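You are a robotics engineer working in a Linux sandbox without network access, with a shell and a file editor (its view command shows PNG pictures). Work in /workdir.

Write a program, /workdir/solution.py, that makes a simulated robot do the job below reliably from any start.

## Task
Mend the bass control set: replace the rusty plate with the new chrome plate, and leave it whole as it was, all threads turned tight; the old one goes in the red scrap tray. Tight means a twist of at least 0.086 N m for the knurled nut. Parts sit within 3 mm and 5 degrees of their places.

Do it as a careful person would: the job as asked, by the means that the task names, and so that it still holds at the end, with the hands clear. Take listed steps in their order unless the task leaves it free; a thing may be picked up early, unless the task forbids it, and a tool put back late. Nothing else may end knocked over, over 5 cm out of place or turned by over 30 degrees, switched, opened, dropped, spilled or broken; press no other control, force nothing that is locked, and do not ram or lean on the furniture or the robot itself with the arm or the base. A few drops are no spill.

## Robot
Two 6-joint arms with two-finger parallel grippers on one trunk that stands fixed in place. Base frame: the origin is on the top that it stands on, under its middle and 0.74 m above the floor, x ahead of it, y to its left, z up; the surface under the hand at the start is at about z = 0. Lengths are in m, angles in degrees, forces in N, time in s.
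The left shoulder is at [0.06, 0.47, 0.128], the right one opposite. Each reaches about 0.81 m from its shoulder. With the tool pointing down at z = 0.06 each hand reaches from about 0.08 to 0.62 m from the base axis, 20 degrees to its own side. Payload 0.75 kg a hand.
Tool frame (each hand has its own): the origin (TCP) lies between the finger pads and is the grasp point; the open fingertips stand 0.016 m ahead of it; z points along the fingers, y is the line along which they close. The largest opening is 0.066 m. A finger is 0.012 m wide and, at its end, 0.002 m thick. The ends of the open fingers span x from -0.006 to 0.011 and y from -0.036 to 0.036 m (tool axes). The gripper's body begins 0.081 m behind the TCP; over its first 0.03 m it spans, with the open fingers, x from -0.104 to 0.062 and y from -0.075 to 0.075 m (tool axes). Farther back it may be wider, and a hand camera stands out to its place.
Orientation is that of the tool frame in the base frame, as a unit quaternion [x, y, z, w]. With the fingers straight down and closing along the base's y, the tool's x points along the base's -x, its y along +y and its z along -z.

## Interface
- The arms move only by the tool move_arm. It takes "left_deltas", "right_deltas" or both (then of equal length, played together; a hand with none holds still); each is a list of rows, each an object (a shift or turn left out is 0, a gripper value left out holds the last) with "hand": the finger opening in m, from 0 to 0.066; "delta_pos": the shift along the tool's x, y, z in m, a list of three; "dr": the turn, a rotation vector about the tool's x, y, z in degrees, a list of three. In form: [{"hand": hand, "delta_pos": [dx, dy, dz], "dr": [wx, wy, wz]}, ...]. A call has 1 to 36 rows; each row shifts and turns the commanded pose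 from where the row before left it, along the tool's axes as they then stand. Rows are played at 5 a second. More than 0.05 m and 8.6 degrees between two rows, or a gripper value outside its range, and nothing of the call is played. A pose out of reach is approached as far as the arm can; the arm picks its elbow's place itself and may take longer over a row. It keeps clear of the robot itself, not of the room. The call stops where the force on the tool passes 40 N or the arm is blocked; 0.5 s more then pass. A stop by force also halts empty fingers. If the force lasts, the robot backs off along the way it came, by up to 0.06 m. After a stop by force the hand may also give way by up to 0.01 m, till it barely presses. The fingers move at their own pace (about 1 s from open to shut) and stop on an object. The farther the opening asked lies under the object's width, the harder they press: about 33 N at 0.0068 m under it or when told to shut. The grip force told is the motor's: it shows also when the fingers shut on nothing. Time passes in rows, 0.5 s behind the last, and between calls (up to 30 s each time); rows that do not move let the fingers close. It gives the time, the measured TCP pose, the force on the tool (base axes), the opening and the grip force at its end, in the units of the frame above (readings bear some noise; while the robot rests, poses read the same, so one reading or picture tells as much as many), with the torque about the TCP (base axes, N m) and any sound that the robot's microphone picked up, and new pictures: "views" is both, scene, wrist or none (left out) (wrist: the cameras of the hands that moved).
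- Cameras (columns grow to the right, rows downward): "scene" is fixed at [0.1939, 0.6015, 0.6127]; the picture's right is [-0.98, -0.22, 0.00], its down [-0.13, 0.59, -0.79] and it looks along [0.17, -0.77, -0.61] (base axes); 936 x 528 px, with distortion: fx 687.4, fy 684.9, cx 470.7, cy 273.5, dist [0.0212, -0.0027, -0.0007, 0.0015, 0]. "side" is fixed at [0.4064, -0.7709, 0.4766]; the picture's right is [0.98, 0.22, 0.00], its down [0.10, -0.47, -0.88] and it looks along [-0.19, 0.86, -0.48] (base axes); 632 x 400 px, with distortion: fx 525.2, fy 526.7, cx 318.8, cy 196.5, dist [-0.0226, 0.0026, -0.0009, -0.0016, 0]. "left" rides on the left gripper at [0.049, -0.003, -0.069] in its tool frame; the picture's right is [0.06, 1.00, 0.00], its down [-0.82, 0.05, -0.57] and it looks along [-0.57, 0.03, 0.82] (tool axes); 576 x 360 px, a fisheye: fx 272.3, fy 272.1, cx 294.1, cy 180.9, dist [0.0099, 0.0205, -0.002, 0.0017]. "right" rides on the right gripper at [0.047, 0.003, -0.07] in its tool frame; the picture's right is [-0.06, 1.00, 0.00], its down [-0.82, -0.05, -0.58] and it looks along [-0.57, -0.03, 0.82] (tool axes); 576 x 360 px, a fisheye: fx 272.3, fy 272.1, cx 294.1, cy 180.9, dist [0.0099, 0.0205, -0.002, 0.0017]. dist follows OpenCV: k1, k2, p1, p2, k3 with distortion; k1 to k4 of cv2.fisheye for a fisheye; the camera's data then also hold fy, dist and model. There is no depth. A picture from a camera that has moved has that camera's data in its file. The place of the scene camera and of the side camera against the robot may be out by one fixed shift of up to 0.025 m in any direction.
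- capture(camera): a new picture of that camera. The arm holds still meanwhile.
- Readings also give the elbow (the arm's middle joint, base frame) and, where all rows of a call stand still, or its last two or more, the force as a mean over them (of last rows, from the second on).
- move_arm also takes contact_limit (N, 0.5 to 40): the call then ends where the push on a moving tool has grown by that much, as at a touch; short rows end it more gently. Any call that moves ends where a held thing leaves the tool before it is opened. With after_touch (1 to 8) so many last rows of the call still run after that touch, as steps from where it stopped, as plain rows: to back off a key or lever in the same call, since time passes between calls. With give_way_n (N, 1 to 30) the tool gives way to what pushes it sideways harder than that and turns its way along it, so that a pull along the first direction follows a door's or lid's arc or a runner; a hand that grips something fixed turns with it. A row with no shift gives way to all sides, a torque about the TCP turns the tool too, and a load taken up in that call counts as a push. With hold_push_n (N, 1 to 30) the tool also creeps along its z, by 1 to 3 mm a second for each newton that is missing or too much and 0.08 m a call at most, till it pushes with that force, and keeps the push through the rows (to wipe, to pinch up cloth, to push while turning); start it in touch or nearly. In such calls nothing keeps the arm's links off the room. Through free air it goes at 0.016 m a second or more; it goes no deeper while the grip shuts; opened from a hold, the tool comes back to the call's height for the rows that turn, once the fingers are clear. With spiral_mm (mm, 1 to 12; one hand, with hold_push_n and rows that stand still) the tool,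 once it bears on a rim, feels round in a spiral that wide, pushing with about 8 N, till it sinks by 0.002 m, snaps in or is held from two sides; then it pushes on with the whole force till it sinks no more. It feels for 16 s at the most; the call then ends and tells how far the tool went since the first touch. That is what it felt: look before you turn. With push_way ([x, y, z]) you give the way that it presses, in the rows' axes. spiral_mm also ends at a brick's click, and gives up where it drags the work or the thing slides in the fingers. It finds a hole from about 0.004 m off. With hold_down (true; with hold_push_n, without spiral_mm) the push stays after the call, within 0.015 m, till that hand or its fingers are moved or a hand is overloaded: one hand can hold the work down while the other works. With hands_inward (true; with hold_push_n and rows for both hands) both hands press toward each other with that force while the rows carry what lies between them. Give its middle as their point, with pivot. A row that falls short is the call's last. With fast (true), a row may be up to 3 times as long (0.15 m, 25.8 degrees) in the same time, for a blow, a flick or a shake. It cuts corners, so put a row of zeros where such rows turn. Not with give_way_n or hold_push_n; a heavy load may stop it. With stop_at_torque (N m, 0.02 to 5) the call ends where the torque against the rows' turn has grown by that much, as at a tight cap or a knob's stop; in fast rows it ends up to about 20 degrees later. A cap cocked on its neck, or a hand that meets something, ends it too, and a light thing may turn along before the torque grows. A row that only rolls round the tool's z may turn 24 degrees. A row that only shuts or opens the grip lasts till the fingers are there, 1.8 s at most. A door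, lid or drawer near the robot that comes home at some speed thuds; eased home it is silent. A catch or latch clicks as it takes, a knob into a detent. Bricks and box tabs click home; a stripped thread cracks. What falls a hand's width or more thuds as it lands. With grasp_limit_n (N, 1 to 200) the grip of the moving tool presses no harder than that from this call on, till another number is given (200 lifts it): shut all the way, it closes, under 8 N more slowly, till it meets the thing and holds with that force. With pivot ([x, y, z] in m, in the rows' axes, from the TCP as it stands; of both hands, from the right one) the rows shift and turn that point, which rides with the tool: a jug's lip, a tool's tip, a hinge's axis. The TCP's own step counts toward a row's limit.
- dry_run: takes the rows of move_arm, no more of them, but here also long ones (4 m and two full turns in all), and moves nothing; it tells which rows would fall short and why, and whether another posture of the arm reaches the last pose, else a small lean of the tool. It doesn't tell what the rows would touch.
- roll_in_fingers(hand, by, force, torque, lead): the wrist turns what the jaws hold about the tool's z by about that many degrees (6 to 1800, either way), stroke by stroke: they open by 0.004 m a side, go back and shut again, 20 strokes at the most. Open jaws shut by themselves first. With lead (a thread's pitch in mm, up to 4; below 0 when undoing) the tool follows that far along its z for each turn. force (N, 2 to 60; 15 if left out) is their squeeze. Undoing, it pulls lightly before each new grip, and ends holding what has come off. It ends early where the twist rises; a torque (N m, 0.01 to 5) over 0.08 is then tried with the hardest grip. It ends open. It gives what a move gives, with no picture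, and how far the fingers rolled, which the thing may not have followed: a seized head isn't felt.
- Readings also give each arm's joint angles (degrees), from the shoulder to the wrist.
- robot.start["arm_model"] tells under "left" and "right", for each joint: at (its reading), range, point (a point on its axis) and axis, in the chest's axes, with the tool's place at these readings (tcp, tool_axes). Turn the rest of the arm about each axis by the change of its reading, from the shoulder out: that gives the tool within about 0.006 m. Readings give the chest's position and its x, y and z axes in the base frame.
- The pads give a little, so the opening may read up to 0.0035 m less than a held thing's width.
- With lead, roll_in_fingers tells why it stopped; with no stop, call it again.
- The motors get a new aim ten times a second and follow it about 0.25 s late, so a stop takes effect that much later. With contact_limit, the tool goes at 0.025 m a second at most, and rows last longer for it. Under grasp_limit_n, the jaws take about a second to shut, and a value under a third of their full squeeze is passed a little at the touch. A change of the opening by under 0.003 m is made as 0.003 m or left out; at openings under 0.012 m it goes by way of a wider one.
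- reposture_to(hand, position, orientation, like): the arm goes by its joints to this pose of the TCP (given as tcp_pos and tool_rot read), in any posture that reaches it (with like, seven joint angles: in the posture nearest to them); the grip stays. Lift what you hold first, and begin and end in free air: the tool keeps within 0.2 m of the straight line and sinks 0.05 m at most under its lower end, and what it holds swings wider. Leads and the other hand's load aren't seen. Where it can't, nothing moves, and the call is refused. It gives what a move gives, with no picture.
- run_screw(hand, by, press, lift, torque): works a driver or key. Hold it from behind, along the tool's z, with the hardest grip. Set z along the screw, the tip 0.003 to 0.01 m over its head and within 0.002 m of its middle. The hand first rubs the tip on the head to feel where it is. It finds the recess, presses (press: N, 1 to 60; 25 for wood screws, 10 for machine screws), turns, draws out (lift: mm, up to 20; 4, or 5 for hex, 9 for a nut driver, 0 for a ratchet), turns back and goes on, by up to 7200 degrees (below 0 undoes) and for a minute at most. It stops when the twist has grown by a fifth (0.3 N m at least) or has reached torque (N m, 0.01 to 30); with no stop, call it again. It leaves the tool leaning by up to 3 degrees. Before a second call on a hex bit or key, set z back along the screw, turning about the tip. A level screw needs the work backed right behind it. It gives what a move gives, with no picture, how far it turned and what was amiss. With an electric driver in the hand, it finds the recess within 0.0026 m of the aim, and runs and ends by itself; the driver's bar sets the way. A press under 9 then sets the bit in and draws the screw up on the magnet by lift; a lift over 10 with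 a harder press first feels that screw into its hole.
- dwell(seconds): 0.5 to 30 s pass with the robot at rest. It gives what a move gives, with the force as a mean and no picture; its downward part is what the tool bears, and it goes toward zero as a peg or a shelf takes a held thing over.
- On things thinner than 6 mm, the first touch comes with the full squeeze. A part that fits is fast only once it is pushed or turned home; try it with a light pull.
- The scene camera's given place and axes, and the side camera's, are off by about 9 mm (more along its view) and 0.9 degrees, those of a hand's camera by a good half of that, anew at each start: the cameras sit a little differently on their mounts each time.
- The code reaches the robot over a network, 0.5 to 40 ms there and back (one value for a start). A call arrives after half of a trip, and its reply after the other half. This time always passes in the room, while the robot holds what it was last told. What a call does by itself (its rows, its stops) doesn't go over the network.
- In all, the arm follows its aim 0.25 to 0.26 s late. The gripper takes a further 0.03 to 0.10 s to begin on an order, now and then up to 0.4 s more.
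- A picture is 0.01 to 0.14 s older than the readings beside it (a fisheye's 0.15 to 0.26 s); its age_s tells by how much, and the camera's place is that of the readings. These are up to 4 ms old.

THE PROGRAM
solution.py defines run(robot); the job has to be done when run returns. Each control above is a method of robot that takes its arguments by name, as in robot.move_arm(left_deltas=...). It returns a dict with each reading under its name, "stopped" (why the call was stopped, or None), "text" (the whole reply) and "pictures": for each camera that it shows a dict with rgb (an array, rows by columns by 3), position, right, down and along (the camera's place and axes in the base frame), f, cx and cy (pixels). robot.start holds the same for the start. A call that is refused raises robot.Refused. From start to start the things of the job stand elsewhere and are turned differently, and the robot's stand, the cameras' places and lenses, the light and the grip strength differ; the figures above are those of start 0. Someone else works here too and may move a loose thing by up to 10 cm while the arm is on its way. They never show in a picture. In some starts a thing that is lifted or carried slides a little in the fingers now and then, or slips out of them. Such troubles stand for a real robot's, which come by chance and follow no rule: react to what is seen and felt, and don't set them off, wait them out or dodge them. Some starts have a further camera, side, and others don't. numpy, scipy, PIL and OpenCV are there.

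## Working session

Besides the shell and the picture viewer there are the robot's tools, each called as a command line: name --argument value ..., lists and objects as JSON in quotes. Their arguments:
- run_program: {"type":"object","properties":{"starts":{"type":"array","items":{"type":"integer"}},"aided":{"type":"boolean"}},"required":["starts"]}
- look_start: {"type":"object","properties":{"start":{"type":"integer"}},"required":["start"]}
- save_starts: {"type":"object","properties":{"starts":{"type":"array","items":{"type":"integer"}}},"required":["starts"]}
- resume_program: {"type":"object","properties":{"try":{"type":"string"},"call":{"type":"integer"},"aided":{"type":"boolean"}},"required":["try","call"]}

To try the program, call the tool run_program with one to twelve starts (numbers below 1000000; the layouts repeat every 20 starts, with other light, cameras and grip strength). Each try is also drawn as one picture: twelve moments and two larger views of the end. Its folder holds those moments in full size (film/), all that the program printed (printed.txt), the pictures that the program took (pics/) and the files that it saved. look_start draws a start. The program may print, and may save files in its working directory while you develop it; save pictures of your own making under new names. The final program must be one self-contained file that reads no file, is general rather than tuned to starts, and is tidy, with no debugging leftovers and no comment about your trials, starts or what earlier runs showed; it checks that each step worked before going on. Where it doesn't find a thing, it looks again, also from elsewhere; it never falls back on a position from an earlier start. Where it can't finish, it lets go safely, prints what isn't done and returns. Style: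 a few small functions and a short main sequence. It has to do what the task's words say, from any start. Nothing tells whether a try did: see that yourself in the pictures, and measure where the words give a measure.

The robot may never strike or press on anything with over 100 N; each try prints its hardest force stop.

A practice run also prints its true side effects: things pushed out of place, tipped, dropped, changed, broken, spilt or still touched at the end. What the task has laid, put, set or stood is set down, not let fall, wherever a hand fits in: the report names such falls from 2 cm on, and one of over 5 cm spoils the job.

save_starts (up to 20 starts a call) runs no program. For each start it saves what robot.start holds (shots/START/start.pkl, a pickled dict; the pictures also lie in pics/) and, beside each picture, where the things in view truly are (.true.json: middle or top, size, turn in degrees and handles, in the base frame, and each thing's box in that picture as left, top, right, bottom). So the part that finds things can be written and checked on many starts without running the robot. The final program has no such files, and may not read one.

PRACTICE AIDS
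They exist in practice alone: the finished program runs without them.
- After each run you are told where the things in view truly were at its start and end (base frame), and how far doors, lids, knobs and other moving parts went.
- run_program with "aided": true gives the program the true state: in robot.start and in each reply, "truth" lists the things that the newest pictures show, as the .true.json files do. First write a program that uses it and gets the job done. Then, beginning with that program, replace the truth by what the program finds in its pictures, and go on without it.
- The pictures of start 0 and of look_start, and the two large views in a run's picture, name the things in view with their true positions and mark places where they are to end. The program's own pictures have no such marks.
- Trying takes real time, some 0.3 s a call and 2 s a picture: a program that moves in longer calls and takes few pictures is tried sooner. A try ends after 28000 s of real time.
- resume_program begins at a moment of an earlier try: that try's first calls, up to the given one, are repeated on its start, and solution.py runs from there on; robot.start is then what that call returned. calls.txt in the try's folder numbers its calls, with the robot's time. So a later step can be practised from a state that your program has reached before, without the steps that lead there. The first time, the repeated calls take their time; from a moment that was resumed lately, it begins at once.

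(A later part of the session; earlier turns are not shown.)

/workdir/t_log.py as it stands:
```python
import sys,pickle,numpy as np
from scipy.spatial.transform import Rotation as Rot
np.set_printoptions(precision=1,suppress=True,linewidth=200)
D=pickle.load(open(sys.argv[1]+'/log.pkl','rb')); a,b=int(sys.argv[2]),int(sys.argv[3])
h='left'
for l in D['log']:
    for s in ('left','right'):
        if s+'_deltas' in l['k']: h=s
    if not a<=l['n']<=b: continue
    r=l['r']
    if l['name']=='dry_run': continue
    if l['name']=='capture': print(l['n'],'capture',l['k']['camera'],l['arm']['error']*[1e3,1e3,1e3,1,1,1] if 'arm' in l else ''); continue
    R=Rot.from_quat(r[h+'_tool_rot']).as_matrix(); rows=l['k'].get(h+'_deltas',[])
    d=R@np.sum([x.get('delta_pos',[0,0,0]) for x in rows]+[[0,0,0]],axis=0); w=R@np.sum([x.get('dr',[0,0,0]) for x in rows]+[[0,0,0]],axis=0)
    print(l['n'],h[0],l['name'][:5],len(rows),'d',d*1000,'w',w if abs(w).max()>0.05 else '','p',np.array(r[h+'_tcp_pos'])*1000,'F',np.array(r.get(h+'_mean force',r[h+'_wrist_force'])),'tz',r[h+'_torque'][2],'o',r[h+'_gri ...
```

run_program --starts '[0,1,3,4,7,9,12,13]' --aided true

```text
start 0: the program ran to its end; ended at 1271 s after 1264 calls; force stops 0; side effects: cp plate old was dropped, not set down; picture: runs/045_start0/film.png
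truly, at the start (base frame, m): chrome plate middle [0.268, 0.137, 0.019], turned -23.0 degrees; knurled nut middle [0.366, 0.012, 0.039], turned -90.0 degrees; dome knob middle [0.366, 0.012, 0.053], turned -90.0 degrees; knurled nut middle [0.366, -0.04, 0.039], turned -90.0 degrees; dome knob middle [0.366, -0.04, 0.053], turned -90.0 degrees; knurled nut middle [0.366, -0.092, 0.039], turned -90.0 degrees; dome knob middle [0.366, -0.092, 0.053], turned -90.0 degrees; rusty plate middle [0.366, -0.04, 0.035], turned -90.0 degrees; red scrap tray top [0.318, -0.256, 0.004], turned -88.0 degrees; scrap tray middle [0.318, -0.256, 0.014], turned -88.0 degrees; plate rest middle [0.268, 0.137, 0.009], turned -113.0 degrees; leaflet middle [0.608, 0.037, 0.133], turned -94.0 degrees; ferrite bar middle [0.296, -0.48, 0.018], turned -90.0 degrees; keeper bar middle [0.351, -0.48, 0.018], turned -90.0 degrees; ribbed board middle [0.351, -0.48, 0.007], turned -90.0 degrees; keeper bar middle [0.406, -0.48, 0.018], turned -90.0 degrees
truly, at the end (base frame, m): chrome plate middle [0.274, 0.178, 0.001], turned -22.0 degrees; knurled nut middle [0.293, 0.055, 0.003], turned 112.0 degrees; dome knob middle [0.255, 0.023, 0.009], turned -162.0 degrees; knurled nut middle [0.26, -0.061, 0.003], turned -11.0 degrees; dome knob middle [0.259, -0.042, 0.009], turned -78.0 degrees; knurled nut middle [0.362, -0.173, 0.003], turned -22.0 degrees; dome knob middle [0.136, -0.101, 0.009], turned 176.0 degrees; rusty plate middle [0.296, -0.061, 0.001], turned -82.0 degrees; red scrap tray top [0.318, -0.256, 0.004], turned -88.0 degrees; plate rest middle [0.268, 0.138, 0.009], turned -113.0 degrees; ferrite bar middle [0.296, -0.48, 0.018], turned -90.0 degrees; keeper bar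 middle [0.351, -0.48, 0.018], turned -90.0 degrees; ribbed board middle [0.351, -0.48, 0.007], turned -90.0 degrees; scrap tray middle [0.318, -0.256, 0.014], turned -88.0 degrees; keeper bar middle [0.406, -0.48, 0.018], turned -90.0 degrees; pickup base middle [0.291, -0.66, 0.023], turned -90.0 degrees
drop at [ -0.  -1. 100.] [([-2.0, 7.0, 35.0], -90.0, 0)]
drop at [  0.  -2. 100.] [([-2.0, 7.0, 35.0], -90.0, 0)]
drop at [-5. -7. 99.] [([-72.0, -14.0, 1.0], -82.0, 0)]
pic 964 [-2.  8. 35.]
drop at [-94. 179. 101.] [([-99.0, 185.0, 19.0], -21.0, 0)]
drop at [-95. 183.  84.] [([-99.0, 189.0, 19.0], -21.0, 0)]
drop at [-97. 186.  84.] [([-100.0, 192.0, 19.0], -21.0, 0)]
drop at [-99. 192.  84.] [([-94.0, 225.0, 1.0], -22.0, 180)]
pic 1264 [-100.  184.   19.]
calls 1264 real 708

start 1: the program ran to its end; ended at 1248 s after 1286 calls; force stops 0; side effects: cp plate old was dropped, not set down; picture: runs/045_start1/film.png
truly, at the start (base frame, m): chrome plate middle [0.405, 0.202, 0.019], turned 32.0 degrees; knurled nut middle [0.316, 0.062, 0.039], turned -90.0 degrees; dome knob middle [0.316, 0.062, 0.053], turned -90.0 degrees; knurled nut middle [0.316, 0.01, 0.039], turned -90.0 degrees; dome knob middle [0.316, 0.01, 0.053], turned -90.0 degrees; knurled nut middle [0.316, -0.042, 0.039], turned -90.0 degrees; dome knob middle [0.316, -0.042, 0.053], turned -90.0 degrees; rusty plate middle [0.316, 0.01, 0.035], turned -90.0 degrees; red scrap tray top [0.223, -0.042, 0.004], turned 5.0 degrees; scrap tray middle [0.223, -0.042, 0.014], turned 5.0 degrees; plate rest middle [0.405, 0.202, 0.009], turned -58.0 degrees; leaflet middle [0.492, -0.111, 0.133], turned -82.0 degrees; keeper bar middle [0.301, -0.43, 0.018], turned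 -90.0 degrees; ferrite bar middle [0.246, -0.43, 0.018], turned -90.0 degrees
truly, at the end (base frame, m): chrome plate middle [0.386, 0.221, 0.004], turned 32.0 degrees; knurled nut middle [0.262, 0.136, 0.003], turned 112.0 degrees; dome knob middle [0.31, 0.138, 0.009], turned -91.0 degrees; knurled nut middle [0.197, 0.093, 0.003], turned 111.0 degrees; dome knob middle [0.246, 0.094, 0.009], turned -91.0 degrees; knurled nut middle [0.279, -0.181, 0.003], turned -23.0 degrees; dome knob middle [0.312, -0.153, 0.009], turned -89.0 degrees; rusty plate middle [0.263, 0.01, 0.001], turned -88.0 degrees; red scrap tray top [0.205, -0.046, 0.004], turned 3.0 degrees; plate rest middle [0.405, 0.201, 0.009], turned -58.0 degrees; ferrite bar middle [0.246, -0.43, 0.018], turned -90.0 degrees; keeper bar middle [0.301, -0.43, 0.018], turned -90.0 degrees; ribbed board middle [0.301, -0.43, 0.007], turned -90.0 degrees; keeper bar middle [0.356, -0.43, 0.018], turned -90.0 degrees; pickup base middle [0.241, -0.61, 0.023], turned -90.0 degrees; pickup shell middle [0.361, -0.61, 0.011], turned -90.0 degrees
drop at [ 1. -2. 99.] [([-4.0, -13.0, 35.0], -90.0, 0)]
drop at [-0. -3. 97.] [([-4.0, -13.0, 35.0], -90.0, 0)]
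drop at [ -0.  -6. 100.] [([-57.0, -13.0, 1.0], -88.0, 0)]
pic 994 [ -4. -12.  35.]
drop at [ 85. 185.  85.] [([84.0, 180.0, 19.0], 33.0, 0)]
drop at [ 81. 189.  82.] [([82.0, 182.0, 19.0], 34.0, 0)]
drop at [ 77. 192.  98.] [([79.0, 184.0, 19.0], 34.0, 0)]
drop at [ 72. 195.  99.] [([66.0, 198.0, 4.0], 32.0, 13)]
pic 1286 [ 85. 179.  19.]
calls 1286 real 717

start 3: the program ran to its end; ended at 1263 s after 1246 calls; force stops 0; side effects: none; picture: runs/045_start3/film.png
truly, at the start (base frame, m): chrome plate middle [0.34, 0.235, 0.019], turned -22.0 degrees; knurled nut middle [0.316, 0.062, 0.039], turned -90.0 degrees; dome knob middle [0.316, 0.062, 0.053], turned -90.0 degrees; knurled nut middle [0.316, 0.01, 0.039], turned -90.0 degrees; dome knob middle [0.316, 0.01, 0.053], turned -90.0 degrees; knurled nut middle [0.316, -0.042, 0.039], turned -90.0 degrees; dome knob middle [0.316, -0.042, 0.053], turned -90.0 degrees; rusty plate middle [0.316, 0.01, 0.035], turned -90.0 degrees; red scrap tray top [0.362, -0.218, 0.004], turned -111.0 degrees; plate rest middle [0.34, 0.235, 0.009], turned -112.0 degrees; scrap tray middle [0.362, -0.218, 0.014], turned -111.0 degrees; leaflet middle [0.562, 0.09, 0.133], turned -93.0 degrees; keeper bar middle [0.356, -0.43, 0.018], turned -90.0 degrees; keeper bar middle [0.301, -0.43, 0.018], turned -90.0 degrees; ribbed board middle [0.301, -0.43, 0.007], turned -90.0 degrees; ferrite bar middle [0.246, -0.43, 0.018], turned -90.0 degrees
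truly, at the end (base frame, m): chrome plate middle [0.33, 0.242, 0.019], turned -22.0 degrees; knurled nut middle [0.247, 0.105, 0.003], turned 112.0 degrees; dome knob middle [0.192, 0.061, 0.009], turned -117.0 degrees; knurled nut middle [0.211, 0.027, 0.003], turned 112.0 degrees; dome knob middle [0.203, 0.008, 0.009], turned -120.0 degrees; knurled nut middle [0.241, -0.086, 0.003], turned -24.0 degrees; dome knob middle [0.228, -0.039, 0.009], turned -93.0 degrees; rusty plate middle [0.245, 0.014, 0.012], turned -97.0 degrees; red scrap tray top [0.362, -0.218, 0.004], turned -111.0 degrees; plate rest middle [0.339, 0.236, 0.009], turned -112.0 degrees; ferrite bar middle [0.246, -0.43, 0.018], turned -90.0 degrees; keeper bar middle [0.301, -0.43, 0.018], turned -90.0 degrees; ribbed board middle [0.301, -0.43, 0.007], turned -90.0 degrees; keeper bar middle [0.356, -0.43, 0.018], turned -90.0 degrees; scrap tray middle [0.362, -0.218, 0.014], turned -111.0 degrees; pickup base middle [0.241, -0.61, 0.023], turned -90.0 degrees
drop at [-1. -3. 97.] [([-1.0, -2.0, 35.0], -91.0, 0)]
drop at [-2. -3. 99.] [([-1.0, -2.0, 35.0], -90.0, 0)]
drop at [ -3.  -4. 100.] [([-72.0, 2.0, 12.0], -97.0, 9)]
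pic 967 [ 0. -2. 35.]
drop at [ 22. 224.  83.] [([21.0, 224.0, 19.0], -23.0, 0)]
drop at [ 19. 228.  69.] [([19.0, 227.0, 19.0], -22.0, 0)]
drop at [ 15. 230.  68.] [([17.0, 228.0, 19.0], -22.0, 0)]
drop at [ 10. 233.  69.] [([13.0, 230.0, 19.0], -22.0, 0)]
pic 1246 [ 23. 223.  19.]
calls 1246 real 701

start 4: the program ran to its end; ended at 1176 s after 1223 calls; force stops 0; side effects: cp plate old is still touched; picture: runs/045_start4/film.png
truly, at the start (base frame, m): chrome plate middle [0.296, 0.291, 0.019], turned -29.0 degrees; knurled nut middle [0.266, 0.112, 0.039], turned -90.0 degrees; dome knob middle [0.266, 0.112, 0.053], turned -90.0 degrees; knurled nut middle [0.266, 0.06, 0.039], turned -90.0 degrees; dome knob middle [0.266, 0.06, 0.053], turned -90.0 degrees; knurled nut middle [0.266, 0.008, 0.039], turned -90.0 degrees; dome knob middle [0.266, 0.008, 0.053], turned -90.0 degrees; rusty plate middle [0.266, 0.06, 0.035], turned -90.0 degrees; red scrap tray top [0.298, -0.105, 0.004], turned 82.0 degrees; scrap tray middle [0.298, -0.105, 0.014], turned 82.0 degrees; plate rest middle [0.296, 0.291, 0.009], turned -119.0 degrees; leaflet middle [0.549, 0.128, 0.133], turned -90.0 degrees; keeper bar middle [0.306, -0.38, 0.018], turned -90.0 degrees; keeper bar middle [0.251, -0.38, 0.018], turned -90.0 degrees; ribbed board middle [0.251, -0.38, 0.007], turned -90.0 degrees; ferrite bar middle [0.196, -0.38, 0.018], turned -90.0 degrees
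truly, at the end (base frame, m): chrome plate middle [0.286, 0.299, 0.019], turned -28.0 degrees; knurled nut middle [0.266, 0.196, 0.003], turned 112.0 degrees; dome knob middle [0.193, 0.107, 0.009], turned -90.0 degrees; knurled nut middle [0.192, 0.152, 0.003], turned 113.0 degrees; dome knob middle [0.194, 0.054, 0.009], turned -90.0 degrees; knurled nut middle [0.145, 0.134, 0.003], turned 112.0 degrees; dome knob middle [0.19, 0.002, 0.009], turned -90.0 degrees; rusty plate middle [0.238, -0.408, 0.173], turned 177.0 degrees; red scrap tray top [0.298, -0.105, 0.004], turned 82.0 degrees; plate rest middle [0.295, 0.291, 0.009], turned -119.0 degrees; keeper bar middle [0.251, -0.38, 0.018], turned -90.0 degrees; ferrite bar middle [0.196, -0.38, 0.018], turned -90.0 degrees; keeper bar middle [0.306, -0.38, 0.018], turned -90.0 degrees; ribbed board middle [0.251, -0.38, 0.007], turned -90.0 degrees; pickup base middle [0.191, -0.56, 0.023], turned -90.0 degrees; pickup shell middle [0.311, -0.56, 0.011], turned -90.0 degrees
drop at [-1. -2. 98.] [([-4.0, -9.0, 35.0], -90.0, 0)]
951 lift_rusty_plate Trouble('the rusty plate did not come off')
pic 956 [-3. -9. 35.]
drop at [ 27. 230.  83.] [([25.0, 224.0, 19.0], -29.0, 0)]
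drop at [ 24. 232.  83.] [([22.0, 225.0, 19.0], -28.0, 0)]
drop at [ 18. 236.  83.] [([19.0, 228.0, 19.0], -28.0, 0)]
drop at [ 16. 238.  70.] [([16.0, 230.0, 19.0], -28.0, 0)]
pic 1223 [ 26. 222.  19.]
calls 1223 real 709

start 7: the program ran to its end; ended at 1209 s after 1305 calls; force stops 0; side effects: cp plate old is still touched; picture: runs/045_start7/film.png
truly, at the start (base frame, m): chrome plate middle [0.222, 0.254, 0.019], turned 7.0 degrees; knurled nut middle [0.266, 0.112, 0.039], turned -90.0 degrees; dome knob middle [0.266, 0.112, 0.053], turned -90.0 degrees; knurled nut middle [0.266, 0.06, 0.039], turned -90.0 degrees; dome knob middle [0.266, 0.06, 0.053], turned -90.0 degrees; knurled nut middle [0.266, 0.008, 0.039], turned -90.0 degrees; dome knob middle [0.266, 0.008, 0.053], turned -90.0 degrees; rusty plate middle [0.266, 0.06, 0.035], turned -90.0 degrees; red scrap tray top [0.156, -0.04, 0.004], turned -166.0 degrees; scrap tray middle [0.156, -0.04, 0.014], turned -166.0 degrees; leaflet middle [0.522, -0.043, 0.133], turned -97.0 degrees; plate rest middle [0.222, 0.254, 0.009], turned -83.0 degrees; keeper bar middle [0.306, -0.38, 0.018], turned -90.0 degrees; keeper bar middle [0.251, -0.38, 0.018], turned -90.0 degrees; ribbed board middle [0.251, -0.38, 0.007], turned -90.0 degrees; ferrite bar middle [0.196, -0.38, 0.018], turned -90.0 degrees
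truly, at the end (base frame, m): chrome plate middle [0.211, 0.273, 0.012], turned 7.0 degrees; knurled nut middle [0.218, 0.19, 0.003], turned 113.0 degrees; dome knob middle [0.266, 0.197, 0.009], turned -90.0 degrees; knurled nut middle [0.153, 0.157, 0.003], turned 113.0 degrees; dome knob middle [0.194, 0.141, 0.009], turned -90.0 degrees; knurled nut middle [0.247, 0.321, 0.003], turned 114.0 degrees; dome knob middle [0.195, 0.096, 0.009], turned -90.0 degrees; rusty plate middle [0.238, -0.394, 0.155], turned 179.0 degrees; red scrap tray top [0.156, -0.04, 0.004], turned -166.0 degrees; plate rest middle [0.222, 0.254, 0.009], turned -83.0 degrees; keeper bar middle [0.251, -0.38, 0.018], turned -90.0 degrees; ferrite bar middle [0.196, -0.38, 0.018], turned -90.0 degrees; ribbed board middle [0.251, -0.38, 0.007], turned -90.0 degrees; keeper bar middle [0.306, -0.38, 0.018], turned -90.0 degrees; pickup base middle [0.191, -0.56, 0.023], turned -90.0 degrees; pickup shell middle [0.311, -0.56, 0.011], turned -90.0 degrees
drop at [ 1.  1. 97.] [([-1.0, -0.0, 35.0], -90.0, 0)]
drop at [ -1.  -1. 101.] [([-1.0, -0.0, 35.0], -90.0, 0)]
1016 lift_rusty_plate Trouble('the rusty plate did not come off')
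pic 1021 [-1. -0. 35.]
drop at [-45. 199.  97.] [([-46.0, 197.0, 19.0], 7.0, 0)]
drop at [-48. 202.  68.] [([-49.0, 199.0, 19.0], 7.0, 0)]
drop at [-51. 204.  96.] [([-52.0, 201.0, 19.0], 7.0, 0)]
drop at [-54. 208.  82.] [([-56.0, 213.0, 12.0], 7.0, 43)]
pic 1305 [-45. 194.  19.]
calls 1305 real 734

start 9: the program ran to its end; ended at 1207 s after 1197 calls; force stops 0; side effects: cp plate old is still touched; picture: runs/045_start9/film.png
truly, at the start (base frame, m): chrome plate middle [0.267, 0.197, 0.019], turned 3.0 degrees; knurled nut middle [0.366, 0.112, 0.039], turned -90.0 degrees; dome knob middle [0.366, 0.112, 0.053], turned -90.0 degrees; knurled nut middle [0.366, 0.06, 0.039], turned -90.0 degrees; dome knob middle [0.366, 0.06, 0.053], turned -90.0 degrees; knurled nut middle [0.366, 0.008, 0.039], turned -90.0 degrees; dome knob middle [0.366, 0.008, 0.053], turned -90.0 degrees; rusty plate middle [0.366, 0.06, 0.035], turned -90.0 degrees; red scrap tray top [0.255, -0.15, 0.004], turned -95.0 degrees; scrap tray middle [0.255, -0.15, 0.014], turned -95.0 degrees; plate rest middle [0.267, 0.197, 0.009], turned -87.0 degrees; leaflet middle [0.623, 0.011, 0.133], turned -84.0 degrees; keeper bar middle [0.351, -0.38, 0.018], turned -90.0 degrees; ferrite bar middle [0.296, -0.38, 0.018], turned -90.0 degrees; keeper bar middle [0.406, -0.38, 0.018], turned -90.0 degrees; ribbed board middle [0.351, -0.38, 0.007], turned -90.0 degrees
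truly, at the end (base frame, m): chrome plate middle [0.259, 0.215, 0.012], turned 3.0 degrees; knurled nut middle [0.261, 0.139, 0.003], turned 67.0 degrees; dome knob middle [0.296, 0.111, 0.009], turned -90.0 degrees; knurled nut middle [0.262, 0.027, 0.003], turned 112.0 degrees; dome knob middle [0.293, 0.06, 0.009], turned -90.0 degrees; knurled nut middle [0.296, -0.045, 0.003], turned 113.0 degrees; dome knob middle [0.301, 0.001, 0.009], turned -90.0 degrees; rusty plate middle [0.242, -0.393, 0.181], turned 1.0 degrees; red scrap tray top [0.255, -0.15, 0.004], turned -95.0 degrees; plate rest middle [0.267, 0.198, 0.009], turned -87.0 degrees; ferrite bar middle [0.296, -0.38, 0.018], turned -90.0 degrees; keeper bar middle [0.351, -0.38, 0.018], turned -90.0 degrees; ribbed board middle [0.351, -0.38, 0.007], turned -90.0 degrees; keeper bar middle [0.406, -0.38, 0.018], turned -90.0 degrees; pickup base middle [0.291, -0.56, 0.023], turned -90.0 degrees; pickup shell middle [0.411, -0.56, 0.011], turned -90.0 degrees
drop at [  1.   2. 102.] [([-1.0, -3.0, 35.0], -90.0, 0)]
918 lift_rusty_plate Trouble('the rusty plate did not come off')
pic 923 [-1. -2. 35.]
drop at [-99. 140.  98.] [([-101.0, 137.0, 19.0], 4.0, 0)]
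drop at [-102.  142.   84.] [([-102.0, 138.0, 19.0], 4.0, 0)]
drop at [-103.  145.   70.] [([-104.0, 141.0, 19.0], 4.0, 0)]
drop at [-106.  152.   84.] [([-108.0, 152.0, 12.0], 3.0, 46)]
pic 1197 [-100.  134.   19.]
calls 1197 real 712

start 12: the program ran to its end; ended at 1164 s after 1153 calls; force stops 0; side effects: none; picture: runs/045_start12/film.png
truly, at the start (base frame, m): chrome plate middle [0.283, 0.27, 0.019], turned 22.0 degrees; knurled nut middle [0.366, 0.162, 0.039], turned -90.0 degrees; dome knob middle [0.366, 0.162, 0.053], turned -90.0 degrees; knurled nut middle [0.366, 0.11, 0.039], turned -90.0 degrees; dome knob middle [0.366, 0.11, 0.053], turned -90.0 degrees; knurled nut middle [0.366, 0.058, 0.039], turned -90.0 degrees; dome knob middle [0.366, 0.058, 0.053], turned -90.0 degrees; rusty plate middle [0.366, 0.11, 0.035], turned -90.0 degrees; red scrap tray top [0.461, 0.08, 0.004], turned 170.0 degrees; plate rest middle [0.283, 0.27, 0.009], turned -68.0 degrees; scrap tray middle [0.461, 0.08, 0.014], turned 170.0 degrees; leaflet middle [0.636, 0.106, 0.133], turned -90.0 degrees; ferrite bar middle [0.296, -0.33, 0.018], turned -90.0 degrees; keeper bar middle [0.351, -0.33, 0.018], turned -90.0 degrees; ribbed board middle [0.351, -0.33, 0.007], turned -90.0 degrees; keeper bar middle [0.406, -0.33, 0.018], turned -90.0 degrees
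truly, at the end (base frame, m): chrome plate middle [0.266, 0.294, 0.004], turned 22.0 degrees; knurled nut middle [0.302, 0.211, 0.003], turned 67.0 degrees; dome knob middle [0.291, 0.167, 0.009], turned -93.0 degrees; knurled nut middle [0.265, 0.136, 0.003], turned 67.0 degrees; dome knob middle [0.291, 0.107, 0.009], turned -91.0 degrees; knurled nut middle [0.299, 0.005, 0.003], turned 112.0 degrees; dome knob middle [0.291, 0.053, 0.009], turned -89.0 degrees; rusty plate middle [0.317, 0.114, 0.001], turned -90.0 degrees; plate rest middle [0.282, 0.27, 0.009], turned -68.0 degrees; ferrite bar middle [0.296, -0.33, 0.018], turned -90.0 degrees; keeper bar middle [0.351, -0.33, 0.018], turned -90.0 degrees; pickup base middle [0.291, -0.51, 0.023], turned -90.0 degrees; ribbed board middle [0.351, -0.33, 0.007], turned -90.0 degrees; keeper bar middle [0.406, -0.33, 0.018], turned -90.0 degrees; pickup shell middle [0.411, -0.51, 0.011], turned -90.0 degrees; scrap tray middle [0.461, 0.08, 0.014], turned 170.0 degrees
drop at [-1.  1. 98.] [([-3.0, -9.0, 35.0], -90.0, 0)]
drop at [ -2.   2. 101.] [([-3.0, -9.0, 35.0], -90.0, 0)]
drop at [-2.  3. 99.] [([-3.0, -9.0, 35.0], -90.0, 0)]
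drop at [-4.  5. 98.] [([-52.0, -5.0, 1.0], -90.0, 180)]
pic 1019 [-2. -9. 35.]
drop at [-96. 168.  98.] [([-92.0, 156.0, 19.0], 22.0, 0)]
drop at [-100.  173.   97.] [([-103.0, 175.0, 4.0], 22.0, 12)]
pic 1153 [-86. 151.  19.]
calls 1153 real 657

start 13: the program ran to its end; ended at 1223 s after 1242 calls; force stops 0; side effects: none; picture: runs/045_start13/film.png
truly, at the start (base frame, m): chrome plate middle [0.414, 0.293, 0.019], turned 24.0 degrees; knurled nut middle [0.366, 0.112, 0.039], turned -90.0 degrees; dome knob middle [0.366, 0.112, 0.053], turned -90.0 degrees; knurled nut middle [0.366, 0.06, 0.039], turned -90.0 degrees; dome knob middle [0.366, 0.06, 0.053], turned -90.0 degrees; knurled nut middle [0.366, 0.008, 0.039], turned -90.0 degrees; dome knob middle [0.366, 0.008, 0.053], turned -90.0 degrees; rusty plate middle [0.366, 0.06, 0.035], turned -90.0 degrees; red scrap tray top [0.369, -0.138, 0.004], turned -58.0 degrees; scrap tray middle [0.369, -0.138, 0.014], turned -58.0 degrees; plate rest middle [0.414, 0.293, 0.009], turned -66.0 degrees; leaflet middle [0.632, 0.099, 0.133], turned -91.0 degrees; keeper bar middle [0.351, -0.38, 0.018], turned -90.0 degrees; ferrite bar middle [0.296, -0.38, 0.018], turned -90.0 degrees; keeper bar middle [0.406, -0.38, 0.018], turned -90.0 degrees; ribbed board middle [0.351, -0.38, 0.007], turned -90.0 degrees
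truly, at the end (base frame, m): chrome plate middle [0.402, 0.295, 0.019], turned 24.0 degrees; knurled nut middle [0.365, 0.194, 0.003], turned 68.0 degrees; dome knob middle [0.279, 0.11, 0.009], turned -91.0 degrees; knurled nut middle [0.266, 0.02, 0.003], turned 113.0 degrees; dome knob middle [0.288, 0.059, 0.009], turned -91.0 degrees; knurled nut middle [0.248, 0.059, 0.003], turned 114.0 degrees; dome knob middle [0.252, -0.03, 0.009], turned -90.0 degrees; rusty plate middle [0.315, 0.061, 0.001], turned -88.0 degrees; red scrap tray top [0.369, -0.138, 0.004], turned -58.0 degrees; plate rest middle [0.413, 0.293, 0.009], turned -66.0 degrees; ferrite bar middle [0.296, -0.38, 0.018], turned -90.0 degrees; keeper bar middle [0.351, -0.38, 0.018], turned -90.0 degrees; ribbed board middle [0.351, -0.38, 0.007], turned -90.0 degrees; keeper bar middle [0.406, -0.38, 0.018], turned -90.0 degrees; pickup base middle [0.291, -0.56, 0.023], turned -90.0 degrees; pickup shell middle [0.411, -0.56, 0.011], turned -90.0 degrees
drop at [ 0.  2. 99.] [([-0.0, 5.0, 35.0], -90.0, 0)]
drop at [-1.  1. 97.] [([-0.0, 5.0, 35.0], -90.0, 0)]
drop at [ -0.  -4. 100.] [([-51.0, 6.0, 1.0], -88.0, 180)]
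pic 1020 [ 1.  5. 35.]
drop at [ 45. 237.  84.] [([44.0, 238.0, 19.0], 24.0, 0)]
drop at [ 40. 237.  85.] [([40.0, 239.0, 19.0], 24.0, 0)]
drop at [ 32. 239.  85.] [([36.0, 240.0, 19.0], 24.0, 0)]
pic 1242 [ 48. 238.  19.]
calls 1242 real 696
```

```bash
cd /workdir && for s in 4 7 9; do grep -B7 "did not come off" runs/045_start$s/trace.txt | cut -c1-170|tail -6; done; python3 t_log.py runs/045_start4 936 951; python3 t_log.py runs/045_start9 905 918; echo; grep -h -A9 ">> lift_rusty" runs/039_*/trace.txt | grep -A1 grasp | cut -c1-150
```

```text
 912       fit_base [56 32 44] d [ 0.4  0.3  0.3  0.2  0.3 -0.2]
 912       correct r [ 4.8 13.9 -5.9 -2.6 -5.3 -1.  -7.5]
 935     glide True miss [ 0.2  0.7  0.8  0.8 -0.4  0.3] r tip [270.1  71.2  27.9] F [0. 3. 4.] w 46.4
 940     grasp True r tip [271.9  70.   26.2] F [4. 9. 1.] w 31.3
 951     glide False miss [-1.1  1.6 -7.3  0.   0.3  0.1] r tip [270.7  71.6  46.9] F [  4.  15. -13.] w 31.0
 951     !! lift_rusty_plate Trouble('the rusty plate did not come off')
 976       fit_base [65 32 42] d [ 0.2  0.2  0.3  0.   0.  -0. ]
 976       correct r [-0.4  4.1  0.3  0.2 -1.5 -0.3 -4.7]
 999     glide True miss [-1.4 -0.2 -0.2  0.2 -0.5 -0. ] r tip [266.1  61.2  26.8] F [-0. -3.  3.] w 45.6
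1004     grasp True r tip [267.5  60.8  26.2] F [4. 8. 2.] w 30.9
1016     glide False miss [-1.1  1.7 -4.1  0.1  0.1 -0.1] r tip [266.4  62.5  50.1] F [  6.  16. -14.] w 30.9
1016     !! lift_rusty_plate Trouble('the rusty plate did not come off')
 875       fit_base [61 32 38] d [-0.2  0.4  0.4  0.  -0.  -0. ]
 875       correct r [ 1.   6.9 -2.1 -0.9 -2.4 -0.7  3.6]
 900     glide True miss [ 0.1 -0.6  0.2  1.1 -0.7  0. ] r tip [367.6  65.   27.6] F [3. 5. 3.] w 46.4
 905     grasp True r tip [367.9  63.1  25.8] F [-1. -2. -0.] w 31.0
 918     glide False miss [-1.9  2.1 -4.1 -0.6  0.6 -0.2] r tip [365.8  65.1  49.6] F [  5.  11. -12.] w 31.0
 918     !! lift_rusty_plate Trouble('the rusty plate did not come off')
936 r dwell 0 d [0. 0. 0.] w  p [265.2  57.7  49.8] F [0.9 2.1 3.2] tz 0.12 o 0.0464
937 r move_ 1 d [0.6 1.3 4.9] w [ 0.5 -0.3  0. ] p [264.5  55.8  49.7] F [ -7.8 -14.9  -0.1] tz 0.08 o 0.0464
938 r dwell 0 d [0. 0. 0.] w  p [264.6  55.9  50. ] F [ -6.8 -14.9  -0.7] tz 0.12 o 0.0464
939 r move_ 1 d [-0.4 -0.9  1.8] w [ 0.1 -0.   0. ] p [265.1  57.5  48.7] F [3.5 9.1 1.6] tz 0.09 o 0.0464
940 r move_ 3 d [0. 0. 0.] w  p [267.   56.7  48.4] F [3.7 9.3 0.7] tz -0.03 o 0.0313
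941 r move_ 1 d [-0.1 -0.2  5. ] w  p [267.   56.7  48.5] F [ 3.   7.5 -5.1] tz -0.01 o 0.0313
942 r move_ 1 d [-0.1 -0.2  5. ] w  p [266.   56.8  49.2] F [ 1.2  3.3 -7.5] tz -0.07 o 0.031
943 r move_ 1 d [ 0.5 -0.2  5. ] w  p [266.   56.7  53.4] F [ 2.7  6.5 -7.4] tz -0.14 o 0.0313
944 r move_ 1 d [ 0.2 -0.1  5. ] w  p [266.  57.  57.] F [ 1.2  6.4 -8.8] tz -0.13 o 0.031
945 r move_ 1 d [ 0.1 -0.2  2.5] w  p [266.   57.   57.9] F [ 3.6 13.1 -9.1] tz -0.07 o 0.031
946 r move_ 1 d [ 0.  -0.2  2.5] w  p [265.9  57.1  60.2] F [  4.1  10.2 -10. ] tz -0.12 o 0.031
947 r move_ 1 d [ 0.  -0.2  2.5] w  p [266.   57.5  61.8] F [  3.6  12.8 -10.4] tz -0.11 o 0.031
948 r move_ 1 d [-0.1 -0.4  2.5] w  p [266.2  57.5  63.3] F [  4.1  11.5 -10.4] tz -0.13 o 0.031
949 r move_ 1 d [-0.2 -0.2  2.5] w  p [266.1  58.1  65.7] F [  5.1  13.8 -12.2] tz -0.11 o 0.031
950 r move_ 1 d [-0.1 -0.5  2.5] w  p [266.1  58.1  67.2] F [  6.3  17.1 -10.9] tz -0.17 o 0.031
951 r move_ 1 d [-0.  -0.3  2.5] w  p [265.9  58.3  69.1] F [  4.5  14.8 -13.4] tz -0.15 o 0.031
905 r move_ 3 d [0. 0. 0.] w  p [366.7  48.7  42.3] F [-0.1  0.1  0.3] tz 0.05 o 0.031
906 r move_ 1 d [-0.  -0.1  5. ] w  p [366.6  48.7  42.6] F [-4.7 -5.7 -4.5] tz 0.02 o 0.031
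907 r move_ 1 d [ 0. -0.  5.] w  p [366.5  48.7  45.8] F [-2.2 -3.7 -5.7] tz -0.01 o 0.031
908 r move_ 1 d [ 0.1 -0.   5. ] w  p [366.3  48.6  48.7] F [-0.9 -1.9 -7.9] tz 0.0 o 0.031
909 r move_ 1 d [0.2 0.  5. ] w  p [366.4  48.9  51.8] F [ 0.   1.1 -7.6] tz -0.01 o 0.031
910 r move_ 1 d [ 0.  -0.2  2.5] w  p [366.3  48.9  53.2] F [ 1.2  1.4 -8.4] tz -0.04 o 0.031
911 r move_ 1 d [ 0.1 -0.1  2.5] w  p [366.   49.1  54.9] F [-0.1  1.9 -7.5] tz -0.01 o 0.031
912 r move_ 1 d [ 0.2 -0.2  2.5] w  p [366.   49.1  55.3] F [ 4.9  8.9 -7.8] tz -0.09 o 0.031
913 r move_ 1 d [ 0.1 -0.1  2.5] w  p [365.7  49.3  56.9] F [ 4.2  8.4 -9.9] tz -0.1 o 0.031
914 r move_ 1 d [ 0.2 -0.2  2.5] w  p [365.4  49.4  58.4] F [ 4.1  8.6 -9.7] tz -0.09 o 0.031
915 r move_ 1 d [ 0.3 -0.1  2.5] w  p [365.3  49.9  60.9] F [  3.3   8.5 -10.5] tz -0.14 o 0.031
916 r move_ 1 d [ 0.2 -0.4  2.5] w  p [365.4  50.   62.8] F [ 4.   8.1 -9.1] tz -0.1 o 0.031
917 r move_ 1 d [ 0.1 -0.3  2.5] w  p [365.1  50.5  65.3] F [ 8.  14.6 -8.9] tz -0.16 o 0.031
918 r move_ 1 d [ 0.2 -0.4  2.5] w  p [364.8  50.8  66.2] F [  4.7  11.3 -12.3] tz -0.15 o 0.031

 835     grasp True r tip [369.5  71.   26.4] F [-2. -2.  0.] w 31.0
 848     glide True miss [-0.8 -1.6 -0.8 -1.5  0.7  0.3] r tip [368.5  69.   53.4] F [-0.  0. -6.] w 31.0
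--
 842     grasp True r tip [317.3  11.8  25.1] F [-2. -2.  0.] w 31.1
 855     glide True miss [-1.1 -1.1 -0.1 -1.5  0.8 -0.1] r tip [315.9  10.3  53. ] F [-1. -1. -6.] w 31.1
--
 864     grasp True r tip [271.5  70.7  27.1] F [-1. -3. -1.] w 31.2
 877     glide True miss [-1.1  0.   0.4 -0.5  0.4 -0.1] r tip [270.3  70.5  55.5] F [ 4.  9. -9.] w 30.9
--
 822     grasp True r tip [268.3 -45.1  27. ] F [3. 6. 4.] w 30.9
 834     glide True miss [-0.5 -1.9 -0.3 -1.3  0.5 -0. ] r tip [267.7 -47.4  54.8] F [ 2.  0. -6.] w 30.9
--
 815     grasp True r tip [317.6 -42.9  25.2] F [-1. -0. -0.] w 31.2
 827     glide True miss [-0.3 -0.7 -0.3 -1.3  0.7 -0. ] r tip [317.1 -43.9  53. ] F [-0. -2. -7.] w 31.2
--
 859     grasp True r tip [267.9  61.8  25.6] F [ 5. 12.  3.] w 30.9
--
--
 834     grasp True r tip [366.3  60.6  24.3] F [4. 6. 1.] w 31.0
 848     glide True miss [-0.7 -1.7 -0.7 -1.2  0.8  0.3] r tip [365.3  58.6  51.4] F [ 2.  1. -7.] w 31.0
--
 848     grasp True r tip [368.3  64.6  23.8] F [-1. -2. -0.] w 30.8
 861     glide True miss [-0.5  0.2  3.9 -0.9  0.6  0.7] r tip [367.6  64.5  55.6] F [ 1.  0. -4.] w 30.8
--
 821     grasp True r tip [367.3 -46.6  26.1] F [-5. -6.  0.] w 31.2
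 834     glide True miss [-0.7 -0.7  0.2 -1.2  0.6  0.3] r tip [366.4 -47.6  54.4] F [ 2.  2. -6.] w 31.2
--
 823     grasp True r tip [317.5   9.   25.3] F [ 6. 11.  3.] w 30.9
 835     glide True miss [-0.4 -0.5  0.3 -1.1  0.5 -0. ] r tip [316.9   8.2  53.7] F [-0. -2. -5.] w 30.9
--
 858     grasp True l tip [368.7 118.3  25. ] F [-1.  1. -0.] w 31.0
 870     glide True miss [-1.1  1.4 -0.5  1.1  1.  -0. ] l tip [367.4 120.   52.5] F [ 1. -0. -6.] w 31.0
--
 822     grasp True r tip [367.2  56.7  25.6] F [-3. -2. -1.] w 31.1
 834     glide True miss [-2.3 -0.6 -0.2 -1.   0.9  0.3] r tip [364.7  55.8  53.2] F [-1.  0. -5.] w 31.1
```

```bash
cd /workdir && for f in runs/039_*/trace.txt runs/045_*/trace.txt; do awk '/>> undo_nut/{u=1} />> park/{u=0; printf "| "} u&&/glide/&&/w 1[0-9]\./{match($0,/F \[[^]]*\]/); split(substr($0,RSTART+3,RLENGTH-4),a," "); printf "%s%d ", ($3=="True"?"":"!"), a[3]} END{print ""}' $f | sed 's/\(| \)\+/| /g'; done; grep -A12 ">> lift_rusty" runs/039_start47/trace.txt | cut -c1-160;  grep -A40 ">> pick_up_plate" runs/039_start47/trace.txt | cut -c1-160
```

```text
| -5 -5 -6 | -6 -8 -6 | -4 -4 -5 | 
| -3 -6 -6 | -4 -6 -5 | -4 -5 -6 | 
| -5 -6 -5 | -4 -5 -5 | -4 -5 -6 | 
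| -4 -6 -5 | -4 -5 -5 | -4 -6 -5 | 
| -4 -6 -6 | -5 -5 -5 | -5 -6 -5 | 
| -6 -5 -5 | -3 -5 -6 | -4 -5 -4 | 
| -3 -5 -6 | -4 -5 -5 | -4 -3 -4 | 
| -4 -5 -5 | -4 -5 -4 | -5 -4 -6 | 
| -3 -4 -4 | -3 -5 -5 | -5 -5 -7 | 
| -4 -5 -6 | -4 -5 -5 | -4 -5 -6 | 
| -5 -6 -5 | -6 -6 -6 | -4 -7 -4 | 
| -4 -6 -6 | -3 -5 -6 | -5 -4 -5 | 
| -3 -4 -5 | -3 -4 -4 | -5 -6 -6 | 
| -3 -6 -6 | -5 -5 -6 | -4 -5 -5 | 
| -5 -6 -6 | -4 -5 -5 | -5 -5 -5 | 
| -4 -7 -5 | -4 -6 -6 | -5 -5 -4 | 
| -5 -5 -5 | -5 -5 -6 | -4 -5 -6 | 
| -5 -6 -5 | -5 -6 -5 | -4 -4 -6 | 
| -5 -6 -5 | -5 -5 -6 | -4 -5 -6 | 
| -4 -4 -6 | -5 -8 -5 | -4 -4 -4 | 
 815   >> lift_rusty_plate rusty plate60.3
 815     >> choose_plate_grip
 819       [dry] left hand would fall short: row 2, 3 (row 2: the arm would meet the robot's body; short by 0.061 m and 10.0 degrees; no clear posture reaches t
 821       [dry] left hand would fall short: row 2, 3 (row 2: the arm would meet the robot's body; short by 0.054 m and 10.0 degrees; no clear posture reaches t
 823       [dry] left hand would fall short: row 2, 3 (row 2: the arm would meet the robot's body; short by 0.066 m and 12.0 degrees; no clear posture reaches t
 829     >> approach
 833       fit_base [56 32 42] d [ 0.  -0.1 -0.3 -0.1  0.1  0.1]
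 833       correct r [-0.9  4.1  0.7  0.3 -1.7 -0.2 -4.5]
 854     glide True miss [-0.  -1.2 -1.1  0.3 -0.4 -0. ] r tip [267.4  60.3  25.9] F [-2. -3.  3.] w 46.1
 859     grasp True r tip [267.9  61.8  25.6] F [ 5. 12.  3.] w 30.9
 873     glide True miss [-1.2 -2.  -0.6 -1.8  0.9  0. ] r tip [266.5  59.3  53.1] F [-0. -1. -6.] w 30.9
 873   >> lay_in_tray rusty plate60.3
 873     >> hover
 922   >> pick_up_plate chrome plate60.3
 922     >> choose_plate_grip
 929     >> hover
 934       find chrome plate r30 [223.3 256.3   0. ] [  0.    0.  -83.9] d [2. 0.] s 0.93
 937     fit_outline [ 0.7  0.7 -0.4] [-0.7 -0.1  0.1] d [ 0.7  0.7 -0.4 -0.7 -0.1  0.1] q 1.00
 950     glide True miss [ 0.9  0.1  0.3  0.3 -0.1  0.3] l tip [224.9 255.8  40.9] F [ 2. -1.  3.] w 45.6
 952     fit_outline [ 0.  -0.3  0.1] [ 0.2  0.  -0.2] d [ 0.  -0.3  0.1  0.2  0.  -0.2] q 0.95
 962     glide True miss [ 0.3 -0.5  0.  -0.  -0.1 -0.1] l tip [224.1 255.1  10.7] F [ 2. -0.  4.] w 45.6
 967     grasp True l tip [223.3 254.7  10.2] F [ 1. -1.  1.] w 30.9
 976     glide True miss [-1.2  1.9 -0.5  1.2  0.7 -0. ] l tip [221.9 256.9  24.8] F [ 1.  1. -7.] w 30.9
 978     fit_outline [ 3.1 -0.   8.2] [ 0.1  0.2 89.9] d [ 0.1 -0.  -0.8 -0.1  0.2 -0.1] q 0.89
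 978   >> seat_chrome_plate chrome plate60.3
 981     >> approach
 985       fit_base [14 32 35] d [-0.  -0.1 -0.   0.   0.1  0.2]
 985       correct l [ 0.4  0.2  1.  -0.8  1.1  0.  -1.6]
 987     fit_outline [ 2.9 -0.1  7.7] [ 0.6  0.5 90.1] d [-0.2 -0.1 -0.4  0.2  0.5  0.1] q 0.61
 997     glide True miss [ 0.8  0.6  0.  -0.7 -0.4 -0. ] l tip [268.2  60.6  52.1] F [ 0. -1.  3.] w 30.9
1009     glide True miss [-0.6 -0.1 -0.4 -0.6 -0.4 -0.2] l tip [266.8  59.9  51.7] F [ 0. -2.  3.] w 30.9
1014     glide True miss [-0.6 -1.6  0.3 -0.6 -0.2 -0.2] l tip [266.8  58.4  39.4] F [ 0. -1.  4.] w 30.9
1030     glide True miss [-0.4  1.1 -0.5  1.2  0.6  0.1] l tip [266.6  60.3  57.7] F [ 2. -1. -5.] w 46.1
1031     >> approach
1035       fit_base [22 19 25] d [-0.6 -0.4  0.3  0.1 -0.3 -0.1]
1035       correct l [-0.1 -0.1  1.3 -0.7  0.8 -0.  -1.5]
1036     fit_outline [267.   58.3  42.3] [ -2.5   0.1 179.9] d [-0.4 -2.   8.3 -0.1 -1.6 -0.2] q 0.91
1053     glide True miss [-0.2 -0.1 -0.  -0.3 -0.1 -0.1] l tip [267.2  60.1  34.4] F [ 1. -2.  3.] w 46.1
1058     grasp True l tip [266.9  59.6  33.6] F [-2.  2.  0.] w 29.7
1070     glide True miss [-1.2  1.2 -0.5  1.2  0.9 -0.3] l tip [265.9  61.8  61.7] F [-1. -2. -6.] w 29.5
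1085     glide True miss [ 0.3 -0.6  0.8 -0.8 -0.2 -0.1] l tip [268.   61.4  52.9] F [-0. -0.  3.] w 29.5
1090     glide True miss [ 0.3 -0.1  0.1 -0.6 -0.2 -0.1] l tip [268.   62.   39.2] F [ 0. -1.  2.] w 29.5
1105     glide True miss [-0.8  1.6  0.4  1.1  0.6  0.1] l tip [267.8  62.7  59. ] F [ 2.  1. -5.] w 45.6
1106     >> approach
1110       fit_base [40 32 36] d [ 0.2  0.2 -0.2 -0.   0.2 -0. ]
1110       correct l [ 0.   0.1  1.1 -0.7  0.9 -0.  -1.5]
1111     fit_outline [267.   60.5  33.4] [   1.3    0.  -179.9] d [-0.3  0.2 -0.6  0.  -0.8 -0. ] q 0.99
1111 >> fit_nut nut112.3
1111   >> put_back nut112.3
1111     >> pick_up nut112.3
1112       >> hover
1116         find nut r30 [221.  191.6   0. ] [0.  0.  0.1] d [0.  0.8] s 0.90
1119       >> hover
1123         find nut r30 [221.  190.8   0. ] [0.  0.  0.1] d [ 0.  -0.8] s 0.84
```

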